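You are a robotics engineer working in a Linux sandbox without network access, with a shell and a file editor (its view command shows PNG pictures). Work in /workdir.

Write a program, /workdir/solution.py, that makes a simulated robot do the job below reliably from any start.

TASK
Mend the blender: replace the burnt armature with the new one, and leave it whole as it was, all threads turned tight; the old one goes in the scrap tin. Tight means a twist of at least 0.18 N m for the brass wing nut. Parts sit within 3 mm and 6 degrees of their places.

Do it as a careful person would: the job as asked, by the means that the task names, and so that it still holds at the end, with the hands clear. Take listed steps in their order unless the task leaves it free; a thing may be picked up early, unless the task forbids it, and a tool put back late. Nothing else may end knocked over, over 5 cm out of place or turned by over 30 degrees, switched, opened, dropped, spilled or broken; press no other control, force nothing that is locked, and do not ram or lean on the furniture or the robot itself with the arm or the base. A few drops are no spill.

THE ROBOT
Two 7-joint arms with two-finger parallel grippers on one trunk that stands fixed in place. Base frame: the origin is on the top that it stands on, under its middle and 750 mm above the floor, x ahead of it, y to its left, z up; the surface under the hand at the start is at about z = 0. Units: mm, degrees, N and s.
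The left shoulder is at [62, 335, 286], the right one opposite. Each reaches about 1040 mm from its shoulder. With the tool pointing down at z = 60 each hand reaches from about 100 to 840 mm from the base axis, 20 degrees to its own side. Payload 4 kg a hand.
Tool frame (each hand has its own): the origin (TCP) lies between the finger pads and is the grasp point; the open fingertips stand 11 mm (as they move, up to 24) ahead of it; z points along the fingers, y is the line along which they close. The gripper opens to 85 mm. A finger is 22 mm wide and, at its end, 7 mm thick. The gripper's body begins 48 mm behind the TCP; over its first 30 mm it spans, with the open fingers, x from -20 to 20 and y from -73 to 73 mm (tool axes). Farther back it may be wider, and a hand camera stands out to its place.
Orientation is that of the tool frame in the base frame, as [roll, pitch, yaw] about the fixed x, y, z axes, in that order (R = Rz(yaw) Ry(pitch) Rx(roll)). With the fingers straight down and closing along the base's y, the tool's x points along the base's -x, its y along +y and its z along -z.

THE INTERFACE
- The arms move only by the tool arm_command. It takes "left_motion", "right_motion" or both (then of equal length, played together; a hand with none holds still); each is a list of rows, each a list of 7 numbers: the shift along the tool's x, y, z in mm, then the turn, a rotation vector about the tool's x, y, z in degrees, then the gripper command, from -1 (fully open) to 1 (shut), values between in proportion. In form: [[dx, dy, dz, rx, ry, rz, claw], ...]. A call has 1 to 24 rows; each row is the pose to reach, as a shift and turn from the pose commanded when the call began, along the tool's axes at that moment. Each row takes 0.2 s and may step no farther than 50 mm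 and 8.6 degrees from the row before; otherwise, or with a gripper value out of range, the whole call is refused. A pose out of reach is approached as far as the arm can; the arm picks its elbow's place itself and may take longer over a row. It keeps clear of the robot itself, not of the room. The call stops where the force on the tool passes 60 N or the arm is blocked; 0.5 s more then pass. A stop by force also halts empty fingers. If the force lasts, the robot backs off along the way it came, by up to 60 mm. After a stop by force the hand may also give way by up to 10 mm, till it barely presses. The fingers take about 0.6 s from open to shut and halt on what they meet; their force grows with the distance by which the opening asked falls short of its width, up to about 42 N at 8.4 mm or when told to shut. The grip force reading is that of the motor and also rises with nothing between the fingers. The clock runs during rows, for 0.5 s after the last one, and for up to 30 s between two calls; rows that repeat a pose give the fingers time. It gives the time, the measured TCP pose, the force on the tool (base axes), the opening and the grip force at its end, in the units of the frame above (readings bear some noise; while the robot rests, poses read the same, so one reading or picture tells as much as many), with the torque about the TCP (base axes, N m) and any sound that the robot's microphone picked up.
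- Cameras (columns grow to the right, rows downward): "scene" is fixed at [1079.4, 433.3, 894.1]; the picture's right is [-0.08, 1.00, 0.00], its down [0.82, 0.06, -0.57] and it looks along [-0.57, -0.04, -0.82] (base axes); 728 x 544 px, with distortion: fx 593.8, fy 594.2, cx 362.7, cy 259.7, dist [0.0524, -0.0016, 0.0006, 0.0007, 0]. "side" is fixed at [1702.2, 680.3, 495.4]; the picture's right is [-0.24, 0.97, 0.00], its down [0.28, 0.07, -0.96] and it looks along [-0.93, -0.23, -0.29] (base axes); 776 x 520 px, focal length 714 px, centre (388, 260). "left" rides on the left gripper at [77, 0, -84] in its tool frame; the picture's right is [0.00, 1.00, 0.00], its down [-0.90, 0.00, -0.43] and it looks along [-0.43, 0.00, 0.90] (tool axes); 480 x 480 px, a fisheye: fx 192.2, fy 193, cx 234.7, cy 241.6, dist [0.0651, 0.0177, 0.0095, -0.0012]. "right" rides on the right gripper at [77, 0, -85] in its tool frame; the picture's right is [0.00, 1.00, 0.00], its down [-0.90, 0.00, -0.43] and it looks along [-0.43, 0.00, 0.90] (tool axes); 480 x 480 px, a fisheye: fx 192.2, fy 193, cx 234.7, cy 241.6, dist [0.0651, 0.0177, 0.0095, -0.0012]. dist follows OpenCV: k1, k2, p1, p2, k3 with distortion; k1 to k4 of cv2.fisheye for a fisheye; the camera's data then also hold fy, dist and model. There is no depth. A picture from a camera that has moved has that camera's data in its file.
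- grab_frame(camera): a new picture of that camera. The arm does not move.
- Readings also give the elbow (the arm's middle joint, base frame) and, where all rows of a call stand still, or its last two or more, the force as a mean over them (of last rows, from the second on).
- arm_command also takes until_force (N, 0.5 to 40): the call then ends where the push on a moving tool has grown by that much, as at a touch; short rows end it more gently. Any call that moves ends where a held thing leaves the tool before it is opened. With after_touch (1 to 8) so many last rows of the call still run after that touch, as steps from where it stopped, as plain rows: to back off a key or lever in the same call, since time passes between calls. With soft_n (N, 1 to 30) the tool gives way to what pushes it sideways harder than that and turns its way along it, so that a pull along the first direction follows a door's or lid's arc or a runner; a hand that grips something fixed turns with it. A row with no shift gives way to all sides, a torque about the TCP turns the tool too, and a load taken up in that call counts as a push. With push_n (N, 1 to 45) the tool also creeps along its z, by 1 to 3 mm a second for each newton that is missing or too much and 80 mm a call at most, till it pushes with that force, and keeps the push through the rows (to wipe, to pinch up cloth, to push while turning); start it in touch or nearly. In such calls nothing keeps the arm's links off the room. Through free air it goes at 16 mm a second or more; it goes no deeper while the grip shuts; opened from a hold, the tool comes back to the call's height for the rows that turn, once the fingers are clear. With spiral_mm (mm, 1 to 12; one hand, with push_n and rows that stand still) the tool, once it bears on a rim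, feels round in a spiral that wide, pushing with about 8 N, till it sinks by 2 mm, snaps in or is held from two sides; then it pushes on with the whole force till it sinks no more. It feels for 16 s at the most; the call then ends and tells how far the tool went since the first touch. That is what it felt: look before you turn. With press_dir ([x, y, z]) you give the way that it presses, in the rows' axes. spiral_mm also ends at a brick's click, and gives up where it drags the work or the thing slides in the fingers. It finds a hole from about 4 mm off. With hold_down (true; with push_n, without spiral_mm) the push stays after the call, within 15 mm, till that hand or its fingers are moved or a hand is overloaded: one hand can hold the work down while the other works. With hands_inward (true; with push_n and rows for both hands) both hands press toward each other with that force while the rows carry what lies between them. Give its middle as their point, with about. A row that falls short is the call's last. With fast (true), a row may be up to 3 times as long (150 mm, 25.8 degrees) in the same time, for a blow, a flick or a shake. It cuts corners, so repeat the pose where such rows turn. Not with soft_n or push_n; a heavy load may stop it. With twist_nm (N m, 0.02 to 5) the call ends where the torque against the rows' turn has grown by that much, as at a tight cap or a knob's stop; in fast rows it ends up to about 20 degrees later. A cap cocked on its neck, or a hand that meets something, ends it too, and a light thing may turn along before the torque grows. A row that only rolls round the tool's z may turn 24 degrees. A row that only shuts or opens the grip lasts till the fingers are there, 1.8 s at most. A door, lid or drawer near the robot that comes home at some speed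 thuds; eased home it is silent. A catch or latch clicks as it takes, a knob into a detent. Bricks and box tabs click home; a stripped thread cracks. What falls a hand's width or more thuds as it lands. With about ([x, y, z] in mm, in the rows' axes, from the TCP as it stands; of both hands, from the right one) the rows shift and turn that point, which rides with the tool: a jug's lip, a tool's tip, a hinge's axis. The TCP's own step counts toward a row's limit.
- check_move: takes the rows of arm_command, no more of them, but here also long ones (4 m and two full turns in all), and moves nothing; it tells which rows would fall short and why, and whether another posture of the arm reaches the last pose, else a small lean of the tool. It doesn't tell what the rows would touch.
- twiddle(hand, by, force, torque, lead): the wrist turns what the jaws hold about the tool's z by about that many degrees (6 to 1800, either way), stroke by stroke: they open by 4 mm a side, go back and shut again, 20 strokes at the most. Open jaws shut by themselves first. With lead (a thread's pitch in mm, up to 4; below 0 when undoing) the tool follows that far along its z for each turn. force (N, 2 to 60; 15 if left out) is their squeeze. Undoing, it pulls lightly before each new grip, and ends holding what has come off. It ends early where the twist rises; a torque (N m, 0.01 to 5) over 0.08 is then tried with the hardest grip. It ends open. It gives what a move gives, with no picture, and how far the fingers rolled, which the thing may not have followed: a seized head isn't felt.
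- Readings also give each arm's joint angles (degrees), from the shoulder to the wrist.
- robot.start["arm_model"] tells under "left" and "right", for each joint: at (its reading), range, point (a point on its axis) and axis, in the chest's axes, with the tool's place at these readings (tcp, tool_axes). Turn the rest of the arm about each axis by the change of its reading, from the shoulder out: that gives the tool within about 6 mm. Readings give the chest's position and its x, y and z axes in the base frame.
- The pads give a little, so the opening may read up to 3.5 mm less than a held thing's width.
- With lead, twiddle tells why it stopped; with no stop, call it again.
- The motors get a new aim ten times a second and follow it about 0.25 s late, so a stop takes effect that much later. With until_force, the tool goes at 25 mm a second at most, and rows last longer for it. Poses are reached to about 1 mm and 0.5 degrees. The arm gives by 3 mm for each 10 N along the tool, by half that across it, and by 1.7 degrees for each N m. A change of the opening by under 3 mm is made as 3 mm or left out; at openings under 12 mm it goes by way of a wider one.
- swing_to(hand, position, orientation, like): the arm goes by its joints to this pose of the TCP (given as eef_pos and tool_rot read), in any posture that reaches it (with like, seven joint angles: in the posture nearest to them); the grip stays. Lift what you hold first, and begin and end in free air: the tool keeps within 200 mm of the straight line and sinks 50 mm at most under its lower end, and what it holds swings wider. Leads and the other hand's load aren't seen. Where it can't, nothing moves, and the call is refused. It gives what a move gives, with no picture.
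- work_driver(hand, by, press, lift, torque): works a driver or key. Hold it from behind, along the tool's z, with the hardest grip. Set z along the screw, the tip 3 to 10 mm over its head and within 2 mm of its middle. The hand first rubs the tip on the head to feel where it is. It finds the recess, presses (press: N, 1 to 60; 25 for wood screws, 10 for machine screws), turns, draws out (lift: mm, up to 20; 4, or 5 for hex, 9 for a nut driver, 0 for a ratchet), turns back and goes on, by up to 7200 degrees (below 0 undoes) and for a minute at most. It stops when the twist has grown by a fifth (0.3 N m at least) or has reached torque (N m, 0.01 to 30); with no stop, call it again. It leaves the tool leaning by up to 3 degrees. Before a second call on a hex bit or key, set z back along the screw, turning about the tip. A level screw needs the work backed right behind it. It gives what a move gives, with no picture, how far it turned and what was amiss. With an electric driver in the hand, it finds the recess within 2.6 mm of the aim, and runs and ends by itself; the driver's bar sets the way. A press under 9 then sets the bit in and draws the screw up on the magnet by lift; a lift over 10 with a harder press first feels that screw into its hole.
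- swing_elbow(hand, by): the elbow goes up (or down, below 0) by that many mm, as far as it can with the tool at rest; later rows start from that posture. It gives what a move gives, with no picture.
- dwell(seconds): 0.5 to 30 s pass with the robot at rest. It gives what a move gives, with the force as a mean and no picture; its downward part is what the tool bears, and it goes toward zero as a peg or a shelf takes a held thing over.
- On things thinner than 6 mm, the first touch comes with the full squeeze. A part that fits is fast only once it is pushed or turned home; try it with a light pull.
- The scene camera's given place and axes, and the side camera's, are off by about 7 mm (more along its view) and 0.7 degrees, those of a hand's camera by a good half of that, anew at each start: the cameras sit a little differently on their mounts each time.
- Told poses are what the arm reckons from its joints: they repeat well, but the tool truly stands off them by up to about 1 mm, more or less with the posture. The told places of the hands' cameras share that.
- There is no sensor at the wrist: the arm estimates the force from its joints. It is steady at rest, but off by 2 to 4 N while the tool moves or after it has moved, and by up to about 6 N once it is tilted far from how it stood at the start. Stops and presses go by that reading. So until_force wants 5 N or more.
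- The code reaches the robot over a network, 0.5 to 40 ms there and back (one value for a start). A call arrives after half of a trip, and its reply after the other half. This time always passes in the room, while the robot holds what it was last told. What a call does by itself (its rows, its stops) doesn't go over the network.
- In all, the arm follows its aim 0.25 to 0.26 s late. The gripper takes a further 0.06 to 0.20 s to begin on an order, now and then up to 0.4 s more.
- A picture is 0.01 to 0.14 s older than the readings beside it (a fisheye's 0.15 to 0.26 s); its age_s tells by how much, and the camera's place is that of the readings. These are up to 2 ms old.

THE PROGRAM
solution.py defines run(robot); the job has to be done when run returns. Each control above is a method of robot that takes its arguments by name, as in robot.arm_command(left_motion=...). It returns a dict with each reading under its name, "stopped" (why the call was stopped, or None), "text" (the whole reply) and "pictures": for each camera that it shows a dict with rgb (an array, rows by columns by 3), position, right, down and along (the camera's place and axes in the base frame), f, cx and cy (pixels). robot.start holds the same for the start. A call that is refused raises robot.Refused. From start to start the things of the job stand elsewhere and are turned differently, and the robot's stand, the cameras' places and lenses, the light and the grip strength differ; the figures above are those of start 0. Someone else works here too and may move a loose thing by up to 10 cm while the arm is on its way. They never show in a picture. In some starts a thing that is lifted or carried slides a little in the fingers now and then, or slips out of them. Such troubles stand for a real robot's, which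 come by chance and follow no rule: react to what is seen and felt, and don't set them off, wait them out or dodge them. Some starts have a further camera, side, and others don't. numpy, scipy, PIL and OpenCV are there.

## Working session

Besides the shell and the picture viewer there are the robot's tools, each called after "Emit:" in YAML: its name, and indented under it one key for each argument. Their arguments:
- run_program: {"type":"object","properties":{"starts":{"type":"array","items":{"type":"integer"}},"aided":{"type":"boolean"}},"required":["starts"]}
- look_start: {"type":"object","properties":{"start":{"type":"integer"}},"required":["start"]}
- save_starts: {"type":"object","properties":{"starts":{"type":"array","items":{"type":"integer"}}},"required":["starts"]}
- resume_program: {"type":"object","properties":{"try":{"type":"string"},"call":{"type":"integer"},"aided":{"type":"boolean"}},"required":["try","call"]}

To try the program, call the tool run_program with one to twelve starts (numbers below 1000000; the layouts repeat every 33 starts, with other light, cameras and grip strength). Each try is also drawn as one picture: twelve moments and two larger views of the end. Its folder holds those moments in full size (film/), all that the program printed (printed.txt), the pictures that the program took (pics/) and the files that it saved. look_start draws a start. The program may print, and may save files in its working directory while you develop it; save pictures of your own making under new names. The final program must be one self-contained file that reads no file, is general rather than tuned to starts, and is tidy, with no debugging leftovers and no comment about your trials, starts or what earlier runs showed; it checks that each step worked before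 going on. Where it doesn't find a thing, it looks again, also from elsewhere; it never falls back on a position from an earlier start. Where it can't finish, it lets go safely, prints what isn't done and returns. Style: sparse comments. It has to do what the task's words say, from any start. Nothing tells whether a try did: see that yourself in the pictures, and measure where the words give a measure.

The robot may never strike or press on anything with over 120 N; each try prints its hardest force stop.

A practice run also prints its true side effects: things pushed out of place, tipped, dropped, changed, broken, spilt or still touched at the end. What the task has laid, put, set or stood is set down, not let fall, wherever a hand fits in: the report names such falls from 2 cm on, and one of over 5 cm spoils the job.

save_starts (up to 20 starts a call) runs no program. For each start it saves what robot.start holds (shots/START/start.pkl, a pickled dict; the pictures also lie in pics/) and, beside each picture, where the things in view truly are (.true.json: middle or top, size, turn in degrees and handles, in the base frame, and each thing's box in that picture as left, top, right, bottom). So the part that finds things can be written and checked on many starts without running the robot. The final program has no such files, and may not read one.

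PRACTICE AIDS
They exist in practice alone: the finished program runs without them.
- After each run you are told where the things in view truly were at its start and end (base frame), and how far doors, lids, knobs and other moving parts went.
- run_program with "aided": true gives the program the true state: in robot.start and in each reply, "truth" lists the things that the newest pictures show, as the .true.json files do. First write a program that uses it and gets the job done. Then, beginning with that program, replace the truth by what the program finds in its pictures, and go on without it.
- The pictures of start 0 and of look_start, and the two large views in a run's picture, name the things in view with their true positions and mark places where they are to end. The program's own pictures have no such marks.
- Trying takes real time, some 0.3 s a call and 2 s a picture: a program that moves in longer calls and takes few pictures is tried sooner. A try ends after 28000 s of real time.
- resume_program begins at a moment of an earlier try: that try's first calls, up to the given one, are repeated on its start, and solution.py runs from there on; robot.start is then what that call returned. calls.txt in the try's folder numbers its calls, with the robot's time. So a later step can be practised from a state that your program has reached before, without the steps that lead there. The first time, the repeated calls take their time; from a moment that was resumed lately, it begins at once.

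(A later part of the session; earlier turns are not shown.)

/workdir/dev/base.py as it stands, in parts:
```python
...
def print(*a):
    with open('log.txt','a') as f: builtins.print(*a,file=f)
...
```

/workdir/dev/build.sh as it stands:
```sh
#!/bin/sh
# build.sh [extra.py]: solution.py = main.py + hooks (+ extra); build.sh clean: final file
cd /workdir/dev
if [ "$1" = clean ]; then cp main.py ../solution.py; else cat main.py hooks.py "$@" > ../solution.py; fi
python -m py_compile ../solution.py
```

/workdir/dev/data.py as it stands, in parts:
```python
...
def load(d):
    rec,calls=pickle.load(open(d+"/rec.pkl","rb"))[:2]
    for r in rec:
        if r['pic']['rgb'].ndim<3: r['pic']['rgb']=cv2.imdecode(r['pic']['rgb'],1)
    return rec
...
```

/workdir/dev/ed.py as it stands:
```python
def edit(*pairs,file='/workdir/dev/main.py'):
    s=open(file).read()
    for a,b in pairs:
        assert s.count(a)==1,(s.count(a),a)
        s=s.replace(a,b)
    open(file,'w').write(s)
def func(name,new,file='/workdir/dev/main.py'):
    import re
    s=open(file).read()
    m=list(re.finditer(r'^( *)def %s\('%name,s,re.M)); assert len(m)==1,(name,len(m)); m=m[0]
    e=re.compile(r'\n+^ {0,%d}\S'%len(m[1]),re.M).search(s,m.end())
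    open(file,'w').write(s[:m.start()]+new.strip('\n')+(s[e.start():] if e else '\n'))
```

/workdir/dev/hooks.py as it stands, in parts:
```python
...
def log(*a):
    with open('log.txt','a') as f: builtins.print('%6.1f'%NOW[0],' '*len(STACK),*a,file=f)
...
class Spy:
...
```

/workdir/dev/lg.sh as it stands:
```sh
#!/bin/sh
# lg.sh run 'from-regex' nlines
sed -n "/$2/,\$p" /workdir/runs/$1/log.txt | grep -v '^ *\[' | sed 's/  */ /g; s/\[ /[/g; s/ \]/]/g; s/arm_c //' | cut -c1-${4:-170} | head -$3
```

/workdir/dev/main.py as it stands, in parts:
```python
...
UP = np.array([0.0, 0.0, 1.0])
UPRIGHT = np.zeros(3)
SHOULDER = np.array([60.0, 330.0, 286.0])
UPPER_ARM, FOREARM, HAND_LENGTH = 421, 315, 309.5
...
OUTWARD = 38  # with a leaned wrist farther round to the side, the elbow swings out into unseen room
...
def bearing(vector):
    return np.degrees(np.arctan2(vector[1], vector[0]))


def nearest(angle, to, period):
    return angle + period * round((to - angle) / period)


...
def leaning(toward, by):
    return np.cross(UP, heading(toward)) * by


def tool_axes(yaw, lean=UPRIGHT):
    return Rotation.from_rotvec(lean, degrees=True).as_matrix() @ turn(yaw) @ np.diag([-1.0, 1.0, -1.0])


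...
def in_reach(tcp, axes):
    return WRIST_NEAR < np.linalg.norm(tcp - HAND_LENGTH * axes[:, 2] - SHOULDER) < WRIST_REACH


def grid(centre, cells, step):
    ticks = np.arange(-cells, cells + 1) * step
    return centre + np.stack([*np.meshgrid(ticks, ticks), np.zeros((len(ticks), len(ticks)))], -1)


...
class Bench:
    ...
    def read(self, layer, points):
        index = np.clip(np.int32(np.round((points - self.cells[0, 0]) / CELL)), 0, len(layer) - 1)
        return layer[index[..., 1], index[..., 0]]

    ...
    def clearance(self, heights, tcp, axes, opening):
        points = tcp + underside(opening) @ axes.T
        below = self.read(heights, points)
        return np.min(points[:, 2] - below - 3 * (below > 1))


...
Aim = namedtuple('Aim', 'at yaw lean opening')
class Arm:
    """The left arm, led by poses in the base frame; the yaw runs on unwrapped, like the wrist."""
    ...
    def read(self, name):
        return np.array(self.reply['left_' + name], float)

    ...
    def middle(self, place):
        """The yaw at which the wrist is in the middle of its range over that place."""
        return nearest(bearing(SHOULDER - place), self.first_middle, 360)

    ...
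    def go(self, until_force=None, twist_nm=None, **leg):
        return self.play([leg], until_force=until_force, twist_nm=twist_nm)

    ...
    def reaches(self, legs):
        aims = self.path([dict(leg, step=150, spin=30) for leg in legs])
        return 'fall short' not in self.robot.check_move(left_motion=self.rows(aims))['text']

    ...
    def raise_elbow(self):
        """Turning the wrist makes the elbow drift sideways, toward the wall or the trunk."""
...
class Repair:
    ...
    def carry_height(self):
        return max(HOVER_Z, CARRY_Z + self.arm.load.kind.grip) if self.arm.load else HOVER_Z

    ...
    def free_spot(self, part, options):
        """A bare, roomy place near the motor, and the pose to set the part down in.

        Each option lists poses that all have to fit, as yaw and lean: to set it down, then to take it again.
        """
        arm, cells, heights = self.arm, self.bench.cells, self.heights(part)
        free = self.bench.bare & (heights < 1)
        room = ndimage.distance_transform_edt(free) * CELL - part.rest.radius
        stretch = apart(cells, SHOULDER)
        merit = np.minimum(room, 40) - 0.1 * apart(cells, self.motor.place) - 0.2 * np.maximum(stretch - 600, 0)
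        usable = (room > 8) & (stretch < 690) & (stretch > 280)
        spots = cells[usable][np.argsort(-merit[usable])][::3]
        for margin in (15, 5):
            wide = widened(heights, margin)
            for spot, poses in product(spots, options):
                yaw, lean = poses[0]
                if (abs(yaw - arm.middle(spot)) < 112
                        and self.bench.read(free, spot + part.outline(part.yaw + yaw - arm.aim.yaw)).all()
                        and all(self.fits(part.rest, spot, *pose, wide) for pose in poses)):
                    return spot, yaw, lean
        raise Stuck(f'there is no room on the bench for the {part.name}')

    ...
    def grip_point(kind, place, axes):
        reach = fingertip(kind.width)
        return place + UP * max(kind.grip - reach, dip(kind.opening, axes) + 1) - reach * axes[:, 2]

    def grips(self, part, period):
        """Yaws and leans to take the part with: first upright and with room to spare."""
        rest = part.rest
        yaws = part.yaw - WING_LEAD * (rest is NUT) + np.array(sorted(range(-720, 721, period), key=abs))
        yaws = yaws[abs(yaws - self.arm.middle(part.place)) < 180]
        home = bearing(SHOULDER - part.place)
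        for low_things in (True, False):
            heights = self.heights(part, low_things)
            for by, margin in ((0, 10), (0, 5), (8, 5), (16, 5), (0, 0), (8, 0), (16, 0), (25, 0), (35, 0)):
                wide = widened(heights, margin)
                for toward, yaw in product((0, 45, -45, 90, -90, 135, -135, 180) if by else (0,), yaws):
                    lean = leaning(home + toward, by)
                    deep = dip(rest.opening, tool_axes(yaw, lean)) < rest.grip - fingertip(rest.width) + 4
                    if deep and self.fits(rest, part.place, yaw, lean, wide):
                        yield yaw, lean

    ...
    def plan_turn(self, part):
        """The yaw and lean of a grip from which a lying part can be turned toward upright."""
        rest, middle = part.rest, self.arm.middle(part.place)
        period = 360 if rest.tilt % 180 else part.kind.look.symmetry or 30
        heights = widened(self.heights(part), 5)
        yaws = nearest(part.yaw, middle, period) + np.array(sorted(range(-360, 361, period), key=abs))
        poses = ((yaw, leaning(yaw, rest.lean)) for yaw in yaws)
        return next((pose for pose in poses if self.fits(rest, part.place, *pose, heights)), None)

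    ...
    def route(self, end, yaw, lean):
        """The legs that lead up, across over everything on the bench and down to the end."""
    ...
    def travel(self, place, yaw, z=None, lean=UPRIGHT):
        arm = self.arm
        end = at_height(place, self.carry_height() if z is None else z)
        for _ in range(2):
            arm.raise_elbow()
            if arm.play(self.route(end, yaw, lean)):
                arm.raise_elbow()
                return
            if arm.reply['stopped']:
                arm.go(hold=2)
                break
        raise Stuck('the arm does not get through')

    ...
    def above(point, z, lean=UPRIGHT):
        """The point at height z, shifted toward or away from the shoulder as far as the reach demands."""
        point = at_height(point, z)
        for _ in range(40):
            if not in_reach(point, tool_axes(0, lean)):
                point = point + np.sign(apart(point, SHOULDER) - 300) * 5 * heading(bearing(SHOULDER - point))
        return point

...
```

```bash
cd /workdir/dev && cat t48.py; ./lg.sh 026_start13 '^ *5[4-9][0-9]\.' 70 200
```

```text
from t46 import *
def show(d,a,b):
    S=series('/workdir/runs/'+d); last=None
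    for r in S[(S[:,0]>a)&(S[:,0]<b)]:
        if last is None or np.abs(r[1:]-last[1:]).max()>8: print('t %.0f sw %.0f yaw %.0f r %.0f lean %.0f'%tuple(r[[0,1,2,5,6]]),np.r_[r[7:],r[3]].round().astype(int)); last=r
if __name__=='__main__':
    show(sys.argv[1],*map(float,sys.argv[2:]))
 540.9 . #259 [500.3 404. 24.2] y-191 F [0.2 -0.1 0.9] Tz 0.04 w 44.0 g0 
 542.0 . #260 [501.8 403.8 29.2] y-191 F [0.1 -0.6 8.9] Tz -0.07 w 12.9 g34 
 544.1 . #261 [499.9 404.8 70.3] y-191 F [0.4 0.4 -0.2] Tz -0.25 w 12.9 g34 
 544.1 = seize True
 544.1 > lay_down first wing nut True
 544.1 ? check every row is in reach
 544.1 = free_spot first wing nut (((197.08,[18.2 -59.3 0.])),((167.08,[-13.9 -60.4 0.])),((227.08,[45.4 -42.2 0.])),((137.08,[-42.2 -45.4 0.])),((257.08,[60.4 -13.9 0.]))) ([486.4 419.8 0.],227.08,[4
 549.5 . #263 [472. 404.6 154.5] y-133 F [-2.1 -0.6 1.9] Tz -0.12 w 12.9 g35 
 550.7 . #264 [472.2 404.9 86.7] y-133 F [-2.8 0.2 2.3] Tz -0.3 w 12.9 g35 
 554.4 . #265 swing [472.2 404.5 86.8] y-133 F [-2.4 -0.3 1.2] Tz -0.24 w 12.9 g35 !! ['left hand out of reach, approached as far as the arm can: row 1']
 555.2 . #266 swing [472.2 404.7 86.9] y-133 F [-2.4 -0.4 1.1] Tz -0.23 w 12.9 g35 
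 560.7 . #267 [472. 404.3 21.5] y-133 F [-2.3 -1.2 2.7] Tz -0.09 w 12.9 g34 STOP
 560.7 = touch [472.2 404.6 21.8] -0.27
 562.7 . #268 [471.8 404.3 66.5] y-133 F [-2.7 0.5 1.6] Tz -0.45 w 44.5 g0 
 562.7 > find first wing nut
 564.4 . #269 [472.4 405. 200.6] y-133 F [-1.9 -1.3 1.5] Tz -0.26 w 44.5 g0 
 565.5 . #270 [472.4 404.7 200.1] y-133 F [-2.6 -1.3 1.8] Tz -0.32 w 85.1 g0 
 566.3 . #271 swing [472.3 404.5 199.8] y-133 F [-2.6 -1.3 1.9] Tz -0.33 w 85.1 g0 
 570.4 . #272 [428. 407.7 240.] y-168 F [-0.6 -0.3 -0.2] Tz -0.1 w 85.1 g0 
 571.3 . #273 [427.9 407.6 240.1] y-168 F [-0.6 -0.3 -0.2] Tz -0.1 w 85.1 g0 
 571.3 . pic 46
 571.3 = search (brass,brass,brass,brass,brass) [486.4 419.8 0.] 240 1 (<0.57 [475.4 410.8 0.] 125.0>,<0.27 [406.4 631.8 0.] 140.0>,<0.25 [387.4 613.8 0.] 280.0>)
 580.2 . #275 [458.7 426.5 75.9] y-45 F [-0.9 0.7 1.1] Tz 0.07 w 85.1 g0 
 581.1 . #276 [458.9 426.7 76.4] y-45 F [-0.9 0.8 1.] Tz 0.07 w 85.1 g0 
 581.1 . pic 47
 585.9 . #278 [491.2 427.2 106.2] y-135 F [-1.2 0.2 1.1] Tz -0.08 w 85.1 g0 
 587.7 . #279 swing [491.7 426.7 106.3] y-135 F [-0.5 0.5 0.9] Tz -0.08 w 85.1 g0 !! ['left hand out of reach, approached as far as the arm can: row 1']
 588.5 . #280 swing [491.7 426.7 106.] y-135 F [-0.8 0.2 0.6] Tz -0.15 w 85.1 g0 
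 589.5 . #281 [491.7 426.8 106.1] y-135 F [-0.8 0.2 0.6] Tz -0.14 w 85.1 g0 
 589.5 . pic 48
 594.3 . #283 [491.2 394.7 75.6] y-225 F [-0.8 0.3 0.2] Tz -0.05 w 85.1 g0 
 595.6 . #284 swing [491.2 395. 76.1] y-225 F [-0.8 0.1 0.4] Tz -0.14 w 85.1 g0 !! ['left hand out of reach, approached as far as the arm can: row 1']
 596.3 . #285 swing [491.3 395. 76.] y-225 F [-0.8 0.2 0.4] Tz -0.15 w 85.1 g0 
 597.2 . #286 [491.3 395. 76.] y-225 F [-0.8 0.2 0.3] Tz -0.14 w 85.1 g0 
 597.2 . pic 49
 598.1 . #288 swing [491.3 395. 76.] y-225 F [-0.8 0.2 0.4] Tz -0.14 w 85.1 g0 !! ['left hand out of reach, approached as far as the arm can: row 1']
 598.8 . #289 swing [491.3 395.1 76.] y-225 F [-0.8 0.2 0.4] Tz -0.15 w 85.1 g0 
 600.8 . #290 [487.6 393.9 199.8] y-234 F [-0.5 -0.1 0.7] Tz 0.09 w 85.1 g0 !! ['left hand out of reach, approached as far as the arm can: row 7 (row 7: joint 6, 7 at its end (1 is at the shoulder); s
 601.6 . #291 swing [487.7 393.9 199.9] y-234 F [-0.6 -0.2 0.8] Tz 0.08 w 85.1 g0 !! ['left hand out of reach, approached as far as the arm can: row 1']
 602.4 . #292 swing [487.7 393.9 199.9] y-234 F [-0.6 -0.2 0.7] Tz 0.08 w 85.1 g0 
 603.3 . #293 [486.8 393.2 199.8] y-235 F [-0.6 0.2 0.3] Tz 0.03 w 85.1 g0 !! ['left hand out of reach, approached as far as the arm can: row 2 (row 2: joint 6, 7 at its end (1 is at the shoulder); sh
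 603.3 EXC find Stuck('the arm does not get through')
 603.3 EXC stand_up Stuck('the arm does not get through')
 603.3 EXC retrieve Stuck('the arm does not get through')
 603.3 EXC take_off Stuck('the arm does not get through')
 603.3 > withdraw 
 604.0 . #294 [486.8 393.2 199.5] y-235 F [-0.6 0.2 0.3] Tz 0.03 w 85.1 g0 
 604.9 . #295 [485.1 391.9 213.9] y-234 F [-0.6 0.1 0.2] Tz -0.26 w 85.1 g0 !! ['left hand out of reach, approached as far as the arm can: row 2 (row 2: joint 6, 7 at its end (1 is at the shoulder); s
 605.6 . #296 [485.1 391.9 213.7] y-234 F [-0.7 0.2 0.2] Tz -0.25 w 85.1 g0 
 606.3 . #297 swing [485.1 391.9 213.8] y-234 F [-0.6 0.1 0.2] Tz -0.26 w 85.1 g0 
 607.3 . #298 [485.1 391.9 213.8] y-234 F [-0.6 0.2 0.1] Tz -0.25 w 85.1 g0 
 607.3 . pic 50
 607.3 RESULT FAILED first wing nut the arm does not get through [([475.0, 411.0, 8.0], 0), ([619.0, 518.0, 132.0], 0)]
 607.3 > take_off second wing nut
 607.3 > lift_off second wing nut
 608.6 . #300 [485.1 391.9 213.7] y-234 F [-0.6 0.2 0.1] Tz -0.26 w 22.4 g0 
 609.4 . #301 swing [485.1 391.9 213.7] y-234 F [-0.6 0.1 0.1] Tz -0.26 w 22.4 g0 !! ['left hand out of reach, approached as far as the arm can: row 1']
 610.1 . #302 swing [485.1 391.9 213.7] y-234 F [-0.5 0.2 0.2] Tz -0.25 w 22.4 g0 
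 613.7 . #303 [620.2 518.6 199.5] y-135 F [-0.9 1. 0.5] Tz 0.06 w 22.4 g0 
 616.8 . #304 swing [620.3 518.5 200.5] y-135 F [-0.1 1.1 0.5] Tz 0.03 w 22.4 g0 !! ['left hand out of reach, approached as far as the arm can: row 1']
 617.7 . #305 swing [620.1 518.8 200.] y-135 F [0.1 0.9 0.7] Tz 0.06 w 22.4 g0 
 618.6 . #306 [620.2 518.5 200.1] y-135 F [0.1 0.9 0.7] Tz 0.06 w 22.4 g0 
 618.6 . pic 51
 618.6 = check_motor True
 618.6 > unscrew second wing nut
 619.4 . #308 [620.2 518.5 200.1] y-135 F [0. 0.9 0.8] Tz 0.05 w 22.4 g0 
 620.5 . #309 [620.2 518.5 200.1] y-135 F [0. 0.9 0.7] Tz 0.06 w 22.4 g0 
 621.4 . #310 [620.2 518.5 200.1] y-135 F [0. 0.9 0.7] Tz 0.06 w 22.4 g0 
 621.4 . pic 52
 621.4 = check_motor True
```

```bash
cd /workdir/dev && python t48.py 026_start13 520 602 | cut -c1-110; python - <<'E'
import pickle,numpy as np
x=pickle.load(open('/workdir/runs/026_start13/rec.pkl','rb'))
st=x[2]
for j in st['arm_model']['left']['joints'] if isinstance(st['arm_model']['left'],dict) and 'joints' in st['arm_model']['left'] else [st['arm_model']['left']]: print(j)
E
grep -n "^2[67][0-9]\b" /workdir/runs/026_start13/calls.txt | head -3;  grep -n "56[0-9]\.\|570\." /workdir/runs/026_start13/calls.txt | cut -c1-100 | head
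```

```text
t 520 sw -10 yaw 34 r 465 lean 0 [  2  35  20 100 -16  48 -19]
t 526 sw -23 yaw 123 r 434 lean 0 [ 16  34  42 106 -29  51 -95]
t 536 sw -3 yaw -21 r 446 lean 0 [-4 26  9 98 -5 56 25]
t 538 sw -3 yaw -20 r 446 lean 0 [ -5  36   7 105  -7  39  27]
t 550 sw -62 yaw 37 r 419 lean 62 [ 76  66  76 144  10 -15 -88]
t 551 sw -64 yaw 37 r 419 lean 62 [ 73  78  66 143   5 -21 -97]
t 554 sw -13 yaw 37 r 419 lean 62 [ 42  55  17 142 -65 -54 -22]
t 561 sw -13 yaw 37 r 419 lean 62 [ 41  68  14 138 -63 -57 -32]
t 563 sw -14 yaw 37 r 418 lean 62 [ 42  59  17 141 -64 -54 -26]
t 564 sw -13 yaw 37 r 419 lean 62 [ 49  30  27 142 -79 -46   9]
t 570 sw 6 yaw -0 r 376 lean 0 [ -26   14  -18  104 -175  -62  175]
t 580 sw 16 yaw 121 r 410 lean 0 [ -32   36  -26  111 -156  -39   37]
t 586 sw 33 yaw 32 r 442 lean 0 [ -44   42  -49  103 -141  -54  113]
t 588 sw 11 yaw 32 r 442 lean 0 [ -24   34  -17  103 -167  -45  136]
t 594 sw 83 yaw -54 r 436 lean 0 [ -50   76  -92  105 -103  -88  170]
t 596 sw 67 yaw -54 r 436 lean 0 [ -50   66  -80  105 -111  -75  175]
t 601 sw 109 yaw -63 r 432 lean 0 [ -44   81 -120   98 -104 -118  175]
{'at': [-22.0, 15.45, 20.42, 84.4, -5.32, 80.93, -137.36], 'range': [[-175.0, 175.0], [-126.0, 126.0], [-175.0, 175.0], [2.0, 145.0], [-175.0, 175.0], [-117.0, 117.0], [-175.0, 175.0]], 'point': [[60.0, 330.0, -128.3], [58.0, 335.0, 0.0], [107.6, 361.9, 202.8], [163.7, 378.1, 405.0], [319.6, 512.7, 372.2], [396.8, 583.4, 355.9], [397.1, 583.8, 188.4]], 'axis': [[0.0, 0.0, -1.0], [-0.3747, 0.9272, 0.0], [0.247, 0.0998, 0.9639], [-0.6629, 0.7429, 0.0929], [0.7275, 0.6685, -0.1544], [-0.6764, 0.7365, 0.0014], [0.0014, 0.0032, -1.0]], 'slides': [False, False, False, False, False, False, False], 'tcp': [397.3, 584.3, 46.4], 'tool_axes': [[-1.0, 0.0014, -0.0014], [0.0014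, 1.0, 0.0032], [0.0014, 0.0032, -1.0]]}
260:260 542.0 s arm_command
261:261 544.1 s arm_command
262:262 544.1 s check_move
267:267 560.7 s arm_command
268:268 562.7 s arm_command
269:269 564.4 s arm_command
270:270 565.5 s arm_command
271:271 566.3 s swing_to
272:272 570.4 s arm_command
762:762 1560.0 s arm_command
763:763 1560.0 s grab_frame
764:764 1563.3 s arm_command
765:765 1564.3 s arm_command
```

```bash
cd /workdir/dev && cat x8.py | head -70; grep -n "left the tool\|FOUND\|RESULT\|= free_spot\|MOTOR" ../runs/027_start23/log.txt | cut -c1-220 | sed 's/  */ /g; s/(((.*)))/../' | head -40
```

```text
import zlib
RNG=[None]; LOST=set()
def flip(s,part):
    """turn an upright or lying part further over"""
    arm=s.arm; m=arm.middle(s.motor.place)
    s.find(part); pose=s.plan_grip(part)
    if not pose or not s.seize(part,*pose): return
    part.rest=part.rest._replace(grip=0)
    spot,yaw,lean=s.free_spot(part,[[(y,leaning(y,60))] for y in m+np.array([90,-90,60,-60])])
    s.travel(spot,yaw,60,lean); part.place=spot; s.let_go(part,45)
def drop(s,part):
    arm=s.arm; rng=RNG[0]; s.pick(part)
    m=arm.middle(s.motor.place); H=widened(s.heights(part),30)
    edge=ndimage.distance_transform_edt(s.bench.top|(s.bench.ground>0))*CELL
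    for k in range(2000):
        spot=s.motor.place+turn(45)@[rng.uniform(-260,100),rng.uniform(-120,140),0]
        if s.bench.read(H,spot)<1 and s.bench.read(edge,spot)>150-k/30: break
    yaw=m+rng.uniform(-80,80)
    s.travel(spot,yaw,None,leaning(bearing(spot-SHOULDER)+rng.uniform(-110,30),rng.uniform(5,20)))
    arm.load=None; arm.go(opening=part.kind.opening,hold=3); log('DROP',part.name,'x',arm.aim.at)
    s.retrieve(part)
def guard(s,f,part):
    if RNG[0] is None: RNG[0]=np.random.default_rng(zlib.crc32(s.robot.start['pictures']['left']['rgb'].tobytes()))
    if part.name in LOST: return
    try: f(s,part); log('RESULT ok',part.name)
    except (Stuck,Slipped,s.robot.Refused) as e:
        LOST.add(part.name); s.withdraw(); s.arm.go(lean=UPRIGHT); s.look(); part.place=at_height(part.place,0)
        log('RESULT FAILED',part.name,str(e),[(t['centre'],t['tilt']) for t in REC[-1]['truth'] or [] if part.name.split()[-1] in t['name']])
_steps=Repair.steps
Repair.steps=lambda s:_steps(s)[:8]+[('d',guard,(s,drop,p)) for p in (s.nuts+[s.covers[4]])*3+s.nuts]
59: 41.3 MOTOR <0.11 [594.7 493.9 0. ] 225.2> [3.84, -2.94, -1.96, 0.22, 0.27, -0.4]
81: 75.0 = free_spot jar coupler (((225.17,[0. 0. 0.]),(225.17,[0. 0. 0.])),((135.17,[0. 0. 0.]),(135.17,[0. 0. 0.])),((315.17,[0. 0. 0.]),(315.17,[0. 0. 0.])),((45.17,[0. 0. 0.]),(45.17,[0. 0. 0.])),((405.17,[0. 0. 
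107: 100.2 = free_spot water slinger (((225.17,[0. 0. 0.]),(225.17,[0. 0. 0.])),((135.17,[0. 0. 0.]),(135.17,[0. 0. 0.])),((315.17,[0. 0. 0.]),(315.17,[0. 0. 0.])),((45.17,[0. 0. 0.]),(45.17,[0. 0. 0.])),((405.17,[0. 
189: 249.2 . #130 arm_c [570.6 469.4 200.4] y-112 F [ 0.6 -0.4 -0.4] Tz -0.04 w 9.2 g0 STOP !! ['stopped in row 7 (left hand): the held thing left the tool; the commanded pose is now the measured one']
239: 302.7 FOUND first wing nut -128 [520.1 455.4 0. ] 72 TRUE [([519.0, 450.0, 7.0], 109)]
676: 318.9 = free_spot first wing nut (((197.04,[ 2.7 15.8 0. ]),(219.04,[-23.9 29.5 -0. ]),(235.04,[-31.1 21.8 -0. ])),((167.04,[10.2 12.3 0. ]),(189.04,[-6. 37.5 -0. ]),(205.04,[-16.1 34.4 -0. ])),((227.0
677: 339.1 . #600 arm_c [493.4 455.2 200.3] y-304 F [ 2. -0.2 0.2] Tz -0.07 w 0.0 g31 STOP !! ['heard: thud', 'stopped in row 9 (left hand): the held thing left the tool; the commanded pose is now the measured one
722: 386.2 MOTOR <0.13 [595.7 494.8 0. ] 224.8> [3.84, -2.95, -1.95, 0.22, 0.28, -0.4]
744: 417.9 FOUND first wing nut 0 [538.9 470.2 8. ] 51 TRUE [([538.0, 470.0, 16.0], 0)]
```

```bash
cd /workdir/dev && sed -n 239,680p ../runs/027_start23/log.txt | sed 's/  */ /g' | cut -c1-200 | uniq -c | awk '{c[$0]++; if (c[$0]<2) print}' | head -40; sed -n 744,760p ../runs/027_start23/log.txt | sed 's/  */ /g' | cut -c1-200; grep -n "= free_spot" ../runs/027_start23/log.txt | sed 's/(((.*)))/../' | cut -c1-200 | head -4
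```

```text
      1  302.7 FOUND first wing nut -128 [520.1 455.4 0. ] 72 TRUE [([519.0, 450.0, 7.0], 109)]
      1  302.7 ? check every row is in reach
      1  302.7 > seize first wing nut 42.00 [ 4.2 -15.4 0. ]
      1  309.5 . #168 arm_c [506.4 437.1 151.3] y-307 F [ 0.6 -1.1 1.8] Tz -0.02 w 43.6 g0 
      1  312.4 . #169 arm_c [513.9 453. 74.9] y-317 F [ 0.8 -0.4 0.7] Tz 0.01 w 43.6 g0 
      1  315.6 . #170 arm_c [513.6 453.7 31.2] y-317 F [-1. -1.3 3.3] Tz 0.05 w 43.9 g1 
      1  316.7 . #171 arm_c [512.6 454. 34.1] y-317 F [-3.6 0.3 10.1] Tz -0.1 w 18.0 g39 
      1  318.9 . #172 arm_c [513.4 453.4 75. ] y-317 F [ 0. 0. -1.1] Tz -0.08 w 3.6 g34 
      1  318.9 = seize True
      1  318.9 > lay_down first wing nut False
    427  318.9 ? check every row is in reach
      1  318.9 = free_spot first wing nut (((197.04,[ 2.7 15.8 0. ]),(219.04,[-23.9 29.5 -0. ]),(235.04,[-31.1 21.8 -0. ])),((167.04,[10.2 12.3 0. ]),(189.04,[-6. 37.5 -0. ]),(205.04,[-16.1 34.4 -0. ])),((227
      1  339.1 . #600 arm_c [493.4 455.2 200.3] y-304 F [ 2. -0.2 0.2] Tz -0.07 w 0.0 g31 STOP !! ['heard: thud', 'stopped in row 9 (left hand): the held thing left the tool; the commanded pose is now the mea
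      1  339.1 EXC lay_down Slipped('a part has slipped out of the fingers')
      1  339.1 EXC stand_up Slipped('a part has slipped out of the fingers')
      1  339.1 EXC retrieve Slipped('a part has slipped out of the fingers')
 417.9 FOUND first wing nut 0 [538.9 470.2 8. ] 51 TRUE [([538.0, 470.0, 16.0], 0)]
 417.9 EXC stand_up Stuck('the hand cannot get at the first wing nut')
 417.9 EXC retrieve Stuck('the hand cannot get at the first wing nut')
 417.9 EXC take_off Stuck('the hand cannot get at the first wing nut')
 417.9 > withdraw 
 423.3 . #651 arm_c [522.6 486.3 236.2] y-45 F [ 1.4 0.1 -0.2] Tz 0.07 w 85.1 g0 
 424.8 . #652 arm_c [522. 486.6 300. ] y-45 F [0.4 0. 0. ] Tz -0.1 w 85.1 g0 
81:  75.0    = free_spot jar coupler .. ([509.7 568.9   0. ],315.17,[0. 0. 0.])
107: 100.2    = free_spot water slinger .. ([649.7 393.9   0. ],135.17,[0. 0. 0.])
676: 318.9      = free_spot first wing nut .. ([414.7 468.9   0. ],107.04,[15.8 -2.7  0. ])
```

```bash
cd /workdir/dev && cp main.py main_v5.py && python - <<'E'
from ed import *
func('fits','''
    def fits(self, rest, place, poses, heights, any_wrist=False):
        """Whether the hand can hold a part at that place in each of the poses."""
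        leaned = []
        for yaw, lean in poses:
            axes = tool_axes(yaw, lean)
            tcp = self.grip_point(rest, place, axes)
            if not (abs(yaw - self.arm.middle(place)) < 160 and in_reach(tcp + 45 * UP, axes)
                    and self.bench.clearance(heights, tcp, axes, rest.opening) > -1):
                return False
            if lean.any():
                wrist = tcp - HAND_LENGTH * axes[:, 2]
                bent = np.linalg.norm(wrist - FOREARM * axes[:, 2] - SHOULDER) > UPPER_ARM + 30
                if not ((bent or any_wrist) and bearing(wrist - SHOULDER) < OUTWARD
                        and self.bench.read(heights, grid(wrist, 10, 10)).max() < wrist[2] - 50):
                    return False
                leaned.append((tcp, yaw, lean))
        return all(self.arm.reaches(self.route(*pose)) for pose in leaned)
''')
edit(("all(self.fits(part.rest, spot, *pose, wide) for pose in poses)):","self.fits(part.rest, spot, poses, wide)):"),
("        for low_things in (True, False):\n","        for low_things, any_wrist in ((True, False), (False, False), (False, True)):\n"),
("self.fits(rest, part.place, yaw, lean, wide):","self.fits(rest, part.place, [(yaw, lean)], wide, any_wrist):"),
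("self.fits(rest, part.place, *pose, heights))","self.fits(rest, part.place, [pose], heights))"),
("""        for _ in range(2):
            arm.raise_elbow()
""","""        for _ in range(2):
            if arm.read('joint angles')[5] < 10:
                arm.go(at=self.above(arm.aim.at, self.carry_height() + 40, arm.aim.lean))
                arm.bend_wrist()
            arm.raise_elbow()
"""))
func('settle','''
    def swing(self, aim, like):
        axes = tool_axes(aim.yaw, aim.lean)
        with suppress(self.robot.Refused):
            self.reply = self.robot.swing_to(
                hand='left', position=aim.at.tolist(), like=like.tolist(),
                orientation=Rotation.from_matrix(axes).as_euler('xyz', degrees=True).tolist())
            self.aim, self.commanded_axes, self.adrift = aim, axes, False

    def settle(self):
        """After a stop the commanded pose is known only roughly; this makes it exact again."""
        if self.adrift:
            self.swing(self.aim, self.read('joint angles'))

    def bend_wrist(self):
        """Sets the hand upright by the joints; led by rows, a straight wrist may flip over."""
        aim = self.aim._replace(yaw=self.middle(self.aim.at), lean=UPRIGHT)
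        self.swing(aim, np.array([-bearing(aim.at - SHOULDER), 20, 0, 90, 0, 70, 0]))
''')
E
cat > x9.py <<'E'

def run(robot):
    s=Repair(Spy(robot)); arm=s.arm
    arm.first_middle=arm.aim.yaw
    try:
        log('J',arm.read('joint angles'))
        s.travel(np.array([480,420,0.]),arm.middle(arm.aim.at))
        log('J',arm.read('joint angles'))
    except Exception: log(traceback.format_exc())
    builtins.print(open('log.txt').read())
_sw=Arm.swing
def sw(self,aim,like):
    axes = tool_axes(aim.yaw, aim.lean)
    try:
        self.reply = self.robot.swing_to(hand='left', position=aim.at.tolist(), like=like.tolist(),orientation=Rotation.from_matrix(axes).as_euler('xyz', degrees=True).tolist())
        self.aim, self.commanded_axes, self.adrift = aim, axes, False
    except self.robot.Refused as e: log('REFUSED',e)
    log('J',self.read('joint angles'))
Arm.swing=sw
E
./build.sh x9.py
```

```text
(no output)
```

Emit:
resume_program:
  try: "026_start13"
  call: 268
  aided: true

```text
start 13: the program ran to its end; ended at 563 s after 1 calls; force stops 0; side effects: none; picture: runs/028_start13/film.png
truly, at the start (base frame, mm): new armature middle [464.0, 254.0, 78.0], turned 15.0 degrees; cream cooling fan middle [595.0, 494.0, 106.0], turned 45.0 degrees; top bracket middle [595.0, 494.0, 108.0], turned 45.0 degrees; red water slinger middle [595.0, 494.0, 138.0], turned 45.0 degrees; black jar coupler middle [595.0, 494.0, 155.0], turned 45.0 degrees; brass wing nut middle [571.0, 470.0, 132.0], turned 45.0 degrees; brass wing nut middle [619.0, 518.0, 132.0], turned 45.0 degrees; burnt armature middle [595.0, 494.0, 90.0], turned 45.0 degrees; mixer tray top [771.0, 657.0, 4.0], turned 45.0 degrees; blender leaflet middle [373.0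, 747.0, 133.0], turned 55.0 degrees; wooden armature block middle [464.0, 254.0, 12.0], turned 15.0 degrees; blender motor frame middle [595.0, 494.0, 69.0], turned 45.0 degrees
truly, at the end (base frame, mm): new armature middle [464.0, 254.0, 78.0], turned 15.0 degrees; cream cooling fan middle [595.0, 494.0, 106.0], turned 45.0 degrees; top bracket middle [595.0, 494.0, 108.0], turned 45.0 degrees; red water slinger middle [649.0, 397.0, 5.0], turned -44.0 degrees; black jar coupler middle [510.0, 570.0, 12.0], turned 131.0 degrees; brass wing nut middle [475.0, 411.0, 8.0], turned -152.0 degrees; brass wing nut middle [619.0, 518.0, 132.0], turned 45.0 degrees; burnt armature middle [595.0, 494.0, 90.0], turned 45.0 degrees; mixer tray top [771.0, 657.0, 4.0], turned 45.0 degrees; blender motor frame middle [595.0, 494.0, 69.0], turned 45.0 degrees; wooden armature block middle [464.0, 254.0, 12.0], turned 15.0 degrees; blender leaflet middle [373.0, 747.0, 133.0], turned 55.0 degrees; scrap tin middle [771.0, 657.0, 40.0], turned 45.0 degrees
   0.0  J [ 41.8  58.9  16.7 140.9 -63.7 -54.3 -26.1]
   0.0  Traceback (most recent call last):
  File "solution.py", line 1425, in run
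    s.travel(np.array([480,420,0.]),arm.middle(arm.aim.at))
    ~~~~~~~~^^^^^^^^^^^^^^^^^^^^^^^^^^^^^^^^^^^^^^^^^^^^^^^
  File "solution.py", line 923, in travel
    arm.go(at=self.above(arm.aim.at, self.carry_height() + 40, arm.aim.lean))
    ~~~~~~^^^^^^^^^^^^^^^^^^^^^^^^^^^^^^^^^^^^^^^^^^^^^^^^^^^^^^^^^^^^^^^^^^^
  File "solution.py", line 514, in go
    return self.play([leg], until_force=until_force, twist_nm=twist_nm)
           ~~~~~~~~~^^^^^^^^^^^^^^^^^^^^^^^^^^^^^^^^^^^^^^^^^^^^^^^^^^^
  File "solution.py", line 539, in play
    return all(self.send(aims[i:i + 24], limits) for i in range(0, len(aims), 24))
  File "solution.py", line 539, in <genexpr>
    return all(self.send(aims[i:i + 24], limits) for i in range(0, len(aims), 24))
               ~~~~~~~~~^^^^^^^^^^^^^^^^^^^^^^^^
  File "solution.py", line 543, in send
    self.reply = self.robot.arm_command(left_motion=self.rows(aims), **limits)
                 ~~~~~~~~~~~~~~~~~~~~~~^^^^^^^^^^^^^^^^^^^^^^^^^^^^^^^^^^^^^^^
  File "solution.py", line 1398, in g
    r=getattr(s._r,n)(**k)
           ~~~~~~~~~~~~^^
Refused: row 1 steps farther than a row can; nothing moved
```

```bash
cd /workdir/dev && python - <<'E'
s=open('x9.py').read()
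s=s.replace("    arm.first_middle=arm.aim.yaw\n","""    z=-arm.axes[:,2]; lean=leaning(bearing(z),np.degrees(np.arccos(min(z[2],1)))); yaw=bearing(-(Rotation.from_rotvec(-lean,degrees=True).as_matrix()@arm.axes)[:,0])
    arm.aim=Aim(arm.position,nearest(yaw,190,360),lean if np.linalg.norm(lean)>1 else UPRIGHT,float(arm.read('opening'))-0.3); arm.first_middle=190
""")
open('x9.py','w').write(s)
E
./build.sh x9.py
```

```text
(no output)
```

Emit:
resume_program:
  try: "026_start13"
  call: 268
  aided: true

```text
start 13: the program ran to its end; ended at 572 s after 3 calls; force stops 0; side effects: none; picture: runs/029_start13/film.png
truly, at the start (base frame, mm): new armature middle [464.0, 254.0, 78.0], turned 15.0 degrees; cream cooling fan middle [595.0, 494.0, 106.0], turned 45.0 degrees; top bracket middle [595.0, 494.0, 108.0], turned 45.0 degrees; red water slinger middle [595.0, 494.0, 138.0], turned 45.0 degrees; black jar coupler middle [595.0, 494.0, 155.0], turned 45.0 degrees; brass wing nut middle [571.0, 470.0, 132.0], turned 45.0 degrees; brass wing nut middle [619.0, 518.0, 132.0], turned 45.0 degrees; burnt armature middle [595.0, 494.0, 90.0], turned 45.0 degrees; mixer tray top [771.0, 657.0, 4.0], turned 45.0 degrees; blender leaflet middle [373.0, 747.0, 133.0], turned 55.0 degrees; wooden armature block middle [464.0, 254.0, 12.0], turned 15.0 degrees; blender motor frame middle [595.0, 494.0, 69.0], turned 45.0 degrees
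truly, at the end (base frame, mm): new armature middle [464.0, 254.0, 78.0], turned 15.0 degrees; cream cooling fan middle [595.0, 494.0, 106.0], turned 45.0 degrees; top bracket middle [595.0, 494.0, 108.0], turned 45.0 degrees; red water slinger middle [649.0, 397.0, 5.0], turned -44.0 degrees; black jar coupler middle [510.0, 570.0, 12.0], turned 131.0 degrees; brass wing nut middle [475.0, 411.0, 8.0], turned -152.0 degrees; brass wing nut middle [619.0, 518.0, 132.0], turned 45.0 degrees; burnt armature middle [595.0, 494.0, 90.0], turned 45.0 degrees; mixer tray top [771.0, 657.0, 4.0], turned 45.0 degrees; blender motor frame middle [595.0, 494.0, 69.0], turned 45.0 degrees; wooden armature block middle [464.0, 254.0, 12.0], turned 15.0 degrees; blender leaflet middle [373.0, 747.0, 133.0], turned 55.0 degrees; scrap tin middle [771.0, 657.0, 40.0], turned 45.0 degrees
   0.0  J [ 41.8  58.9  16.7 140.9 -63.7 -54.3 -26.1]
 564.6  . #1 arm_c [472.6 404.6 239.4] y-133 F [-1.9 -1.2  1.4] Tz -0.27 w 44.5 g0 
 570.9  . #2 swing [471.9 404.7 240.4] y-170 F [-0.3 -0.2  0. ] Tz -0.11 w 44.5 g0 
 570.9  J [-12.6  18.7  -2.9  96.7   1.1  64.6  -0.7]
 572.3  . #3 arm_c [479.7 420.1 199.7] y-170 F [-1.3 -0.5 -0.4] Tz -0.01 w 44.5 g0 
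 572.3  J [-14.   22.7  -2.4  99.    1.1  58.4   1.1]
```

Emit:
resume_program:
  try: "026_start13"
  call: 272
  aided: true

```text
start 13: the program ran to its end; ended at 589 s after 3 calls; force stops 0; side effects: none; picture: runs/030_start13/film.png
truly, at the start (base frame, mm): new armature middle [464.0, 254.0, 78.0], turned 15.0 degrees; cream cooling fan middle [595.0, 494.0, 106.0], turned 45.0 degrees; top bracket middle [595.0, 494.0, 108.0], turned 45.0 degrees; red water slinger middle [595.0, 494.0, 138.0], turned 45.0 degrees; black jar coupler middle [595.0, 494.0, 155.0], turned 45.0 degrees; brass wing nut middle [571.0, 470.0, 132.0], turned 45.0 degrees; brass wing nut middle [619.0, 518.0, 132.0], turned 45.0 degrees; burnt armature middle [595.0, 494.0, 90.0], turned 45.0 degrees; mixer tray top [771.0, 657.0, 4.0], turned 45.0 degrees; blender leaflet middle [373.0, 747.0, 133.0], turned 55.0 degrees; wooden armature block middle [464.0, 254.0, 12.0], turned 15.0 degrees; blender motor frame middle [595.0, 494.0, 69.0], turned 45.0 degrees
truly, at the end (base frame, mm): new armature middle [464.0, 254.0, 78.0], turned 15.0 degrees; cream cooling fan middle [595.0, 494.0, 106.0], turned 45.0 degrees; top bracket middle [595.0, 494.0, 108.0], turned 45.0 degrees; red water slinger middle [649.0, 397.0, 5.0], turned -44.0 degrees; black jar coupler middle [510.0, 570.0, 12.0], turned 131.0 degrees; brass wing nut middle [475.0, 411.0, 8.0], turned -152.0 degrees; brass wing nut middle [619.0, 518.0, 132.0], turned 45.0 degrees; burnt armature middle [595.0, 494.0, 90.0], turned 45.0 degrees; mixer tray top [771.0, 657.0, 4.0], turned 45.0 degrees; blender motor frame middle [595.0, 494.0, 69.0], turned 45.0 degrees; wooden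 armature block middle [464.0, 254.0, 12.0], turned 15.0 degrees; blender leaflet middle [373.0, 747.0, 133.0], turned 55.0 degrees; scrap tin middle [771.0, 657.0, 40.0], turned 45.0 degrees
   0.0  J [ -26.5   14.3  -18.1  103.9 -175.   -62.4  174.8]
 571.1  . #1 arm_c [427.9 407.6 240.1] y-168 F [-0.6 -0.4  0.1] Tz -0.07 w 85.1 g0 
 587.3  . #2 swing [427.8 407.8 240. ] y-168 F [ 0.  -0.1  1.1] Tz -0.07 w 85.1 g0 
 587.3  J [-22.3  14.1 -12.9 103.8   3.7  62.7  -3.7]
 588.8  . #3 arm_c [479.7 419.3 199.6] y-168 F [-0.7  0.4  0.8] Tz -0.09 w 85.1 g0 
 588.8  J [-20.5  23.4 -11.8  98.6   5.7  58.8  -5. ]
```

```bash
cd /workdir/dev && ./build.sh && ls ../runs/027_start23
```

```text
calls.txt
film
film.png
log.txt
pics
printed.txt
rec.pkl
solution.py
```

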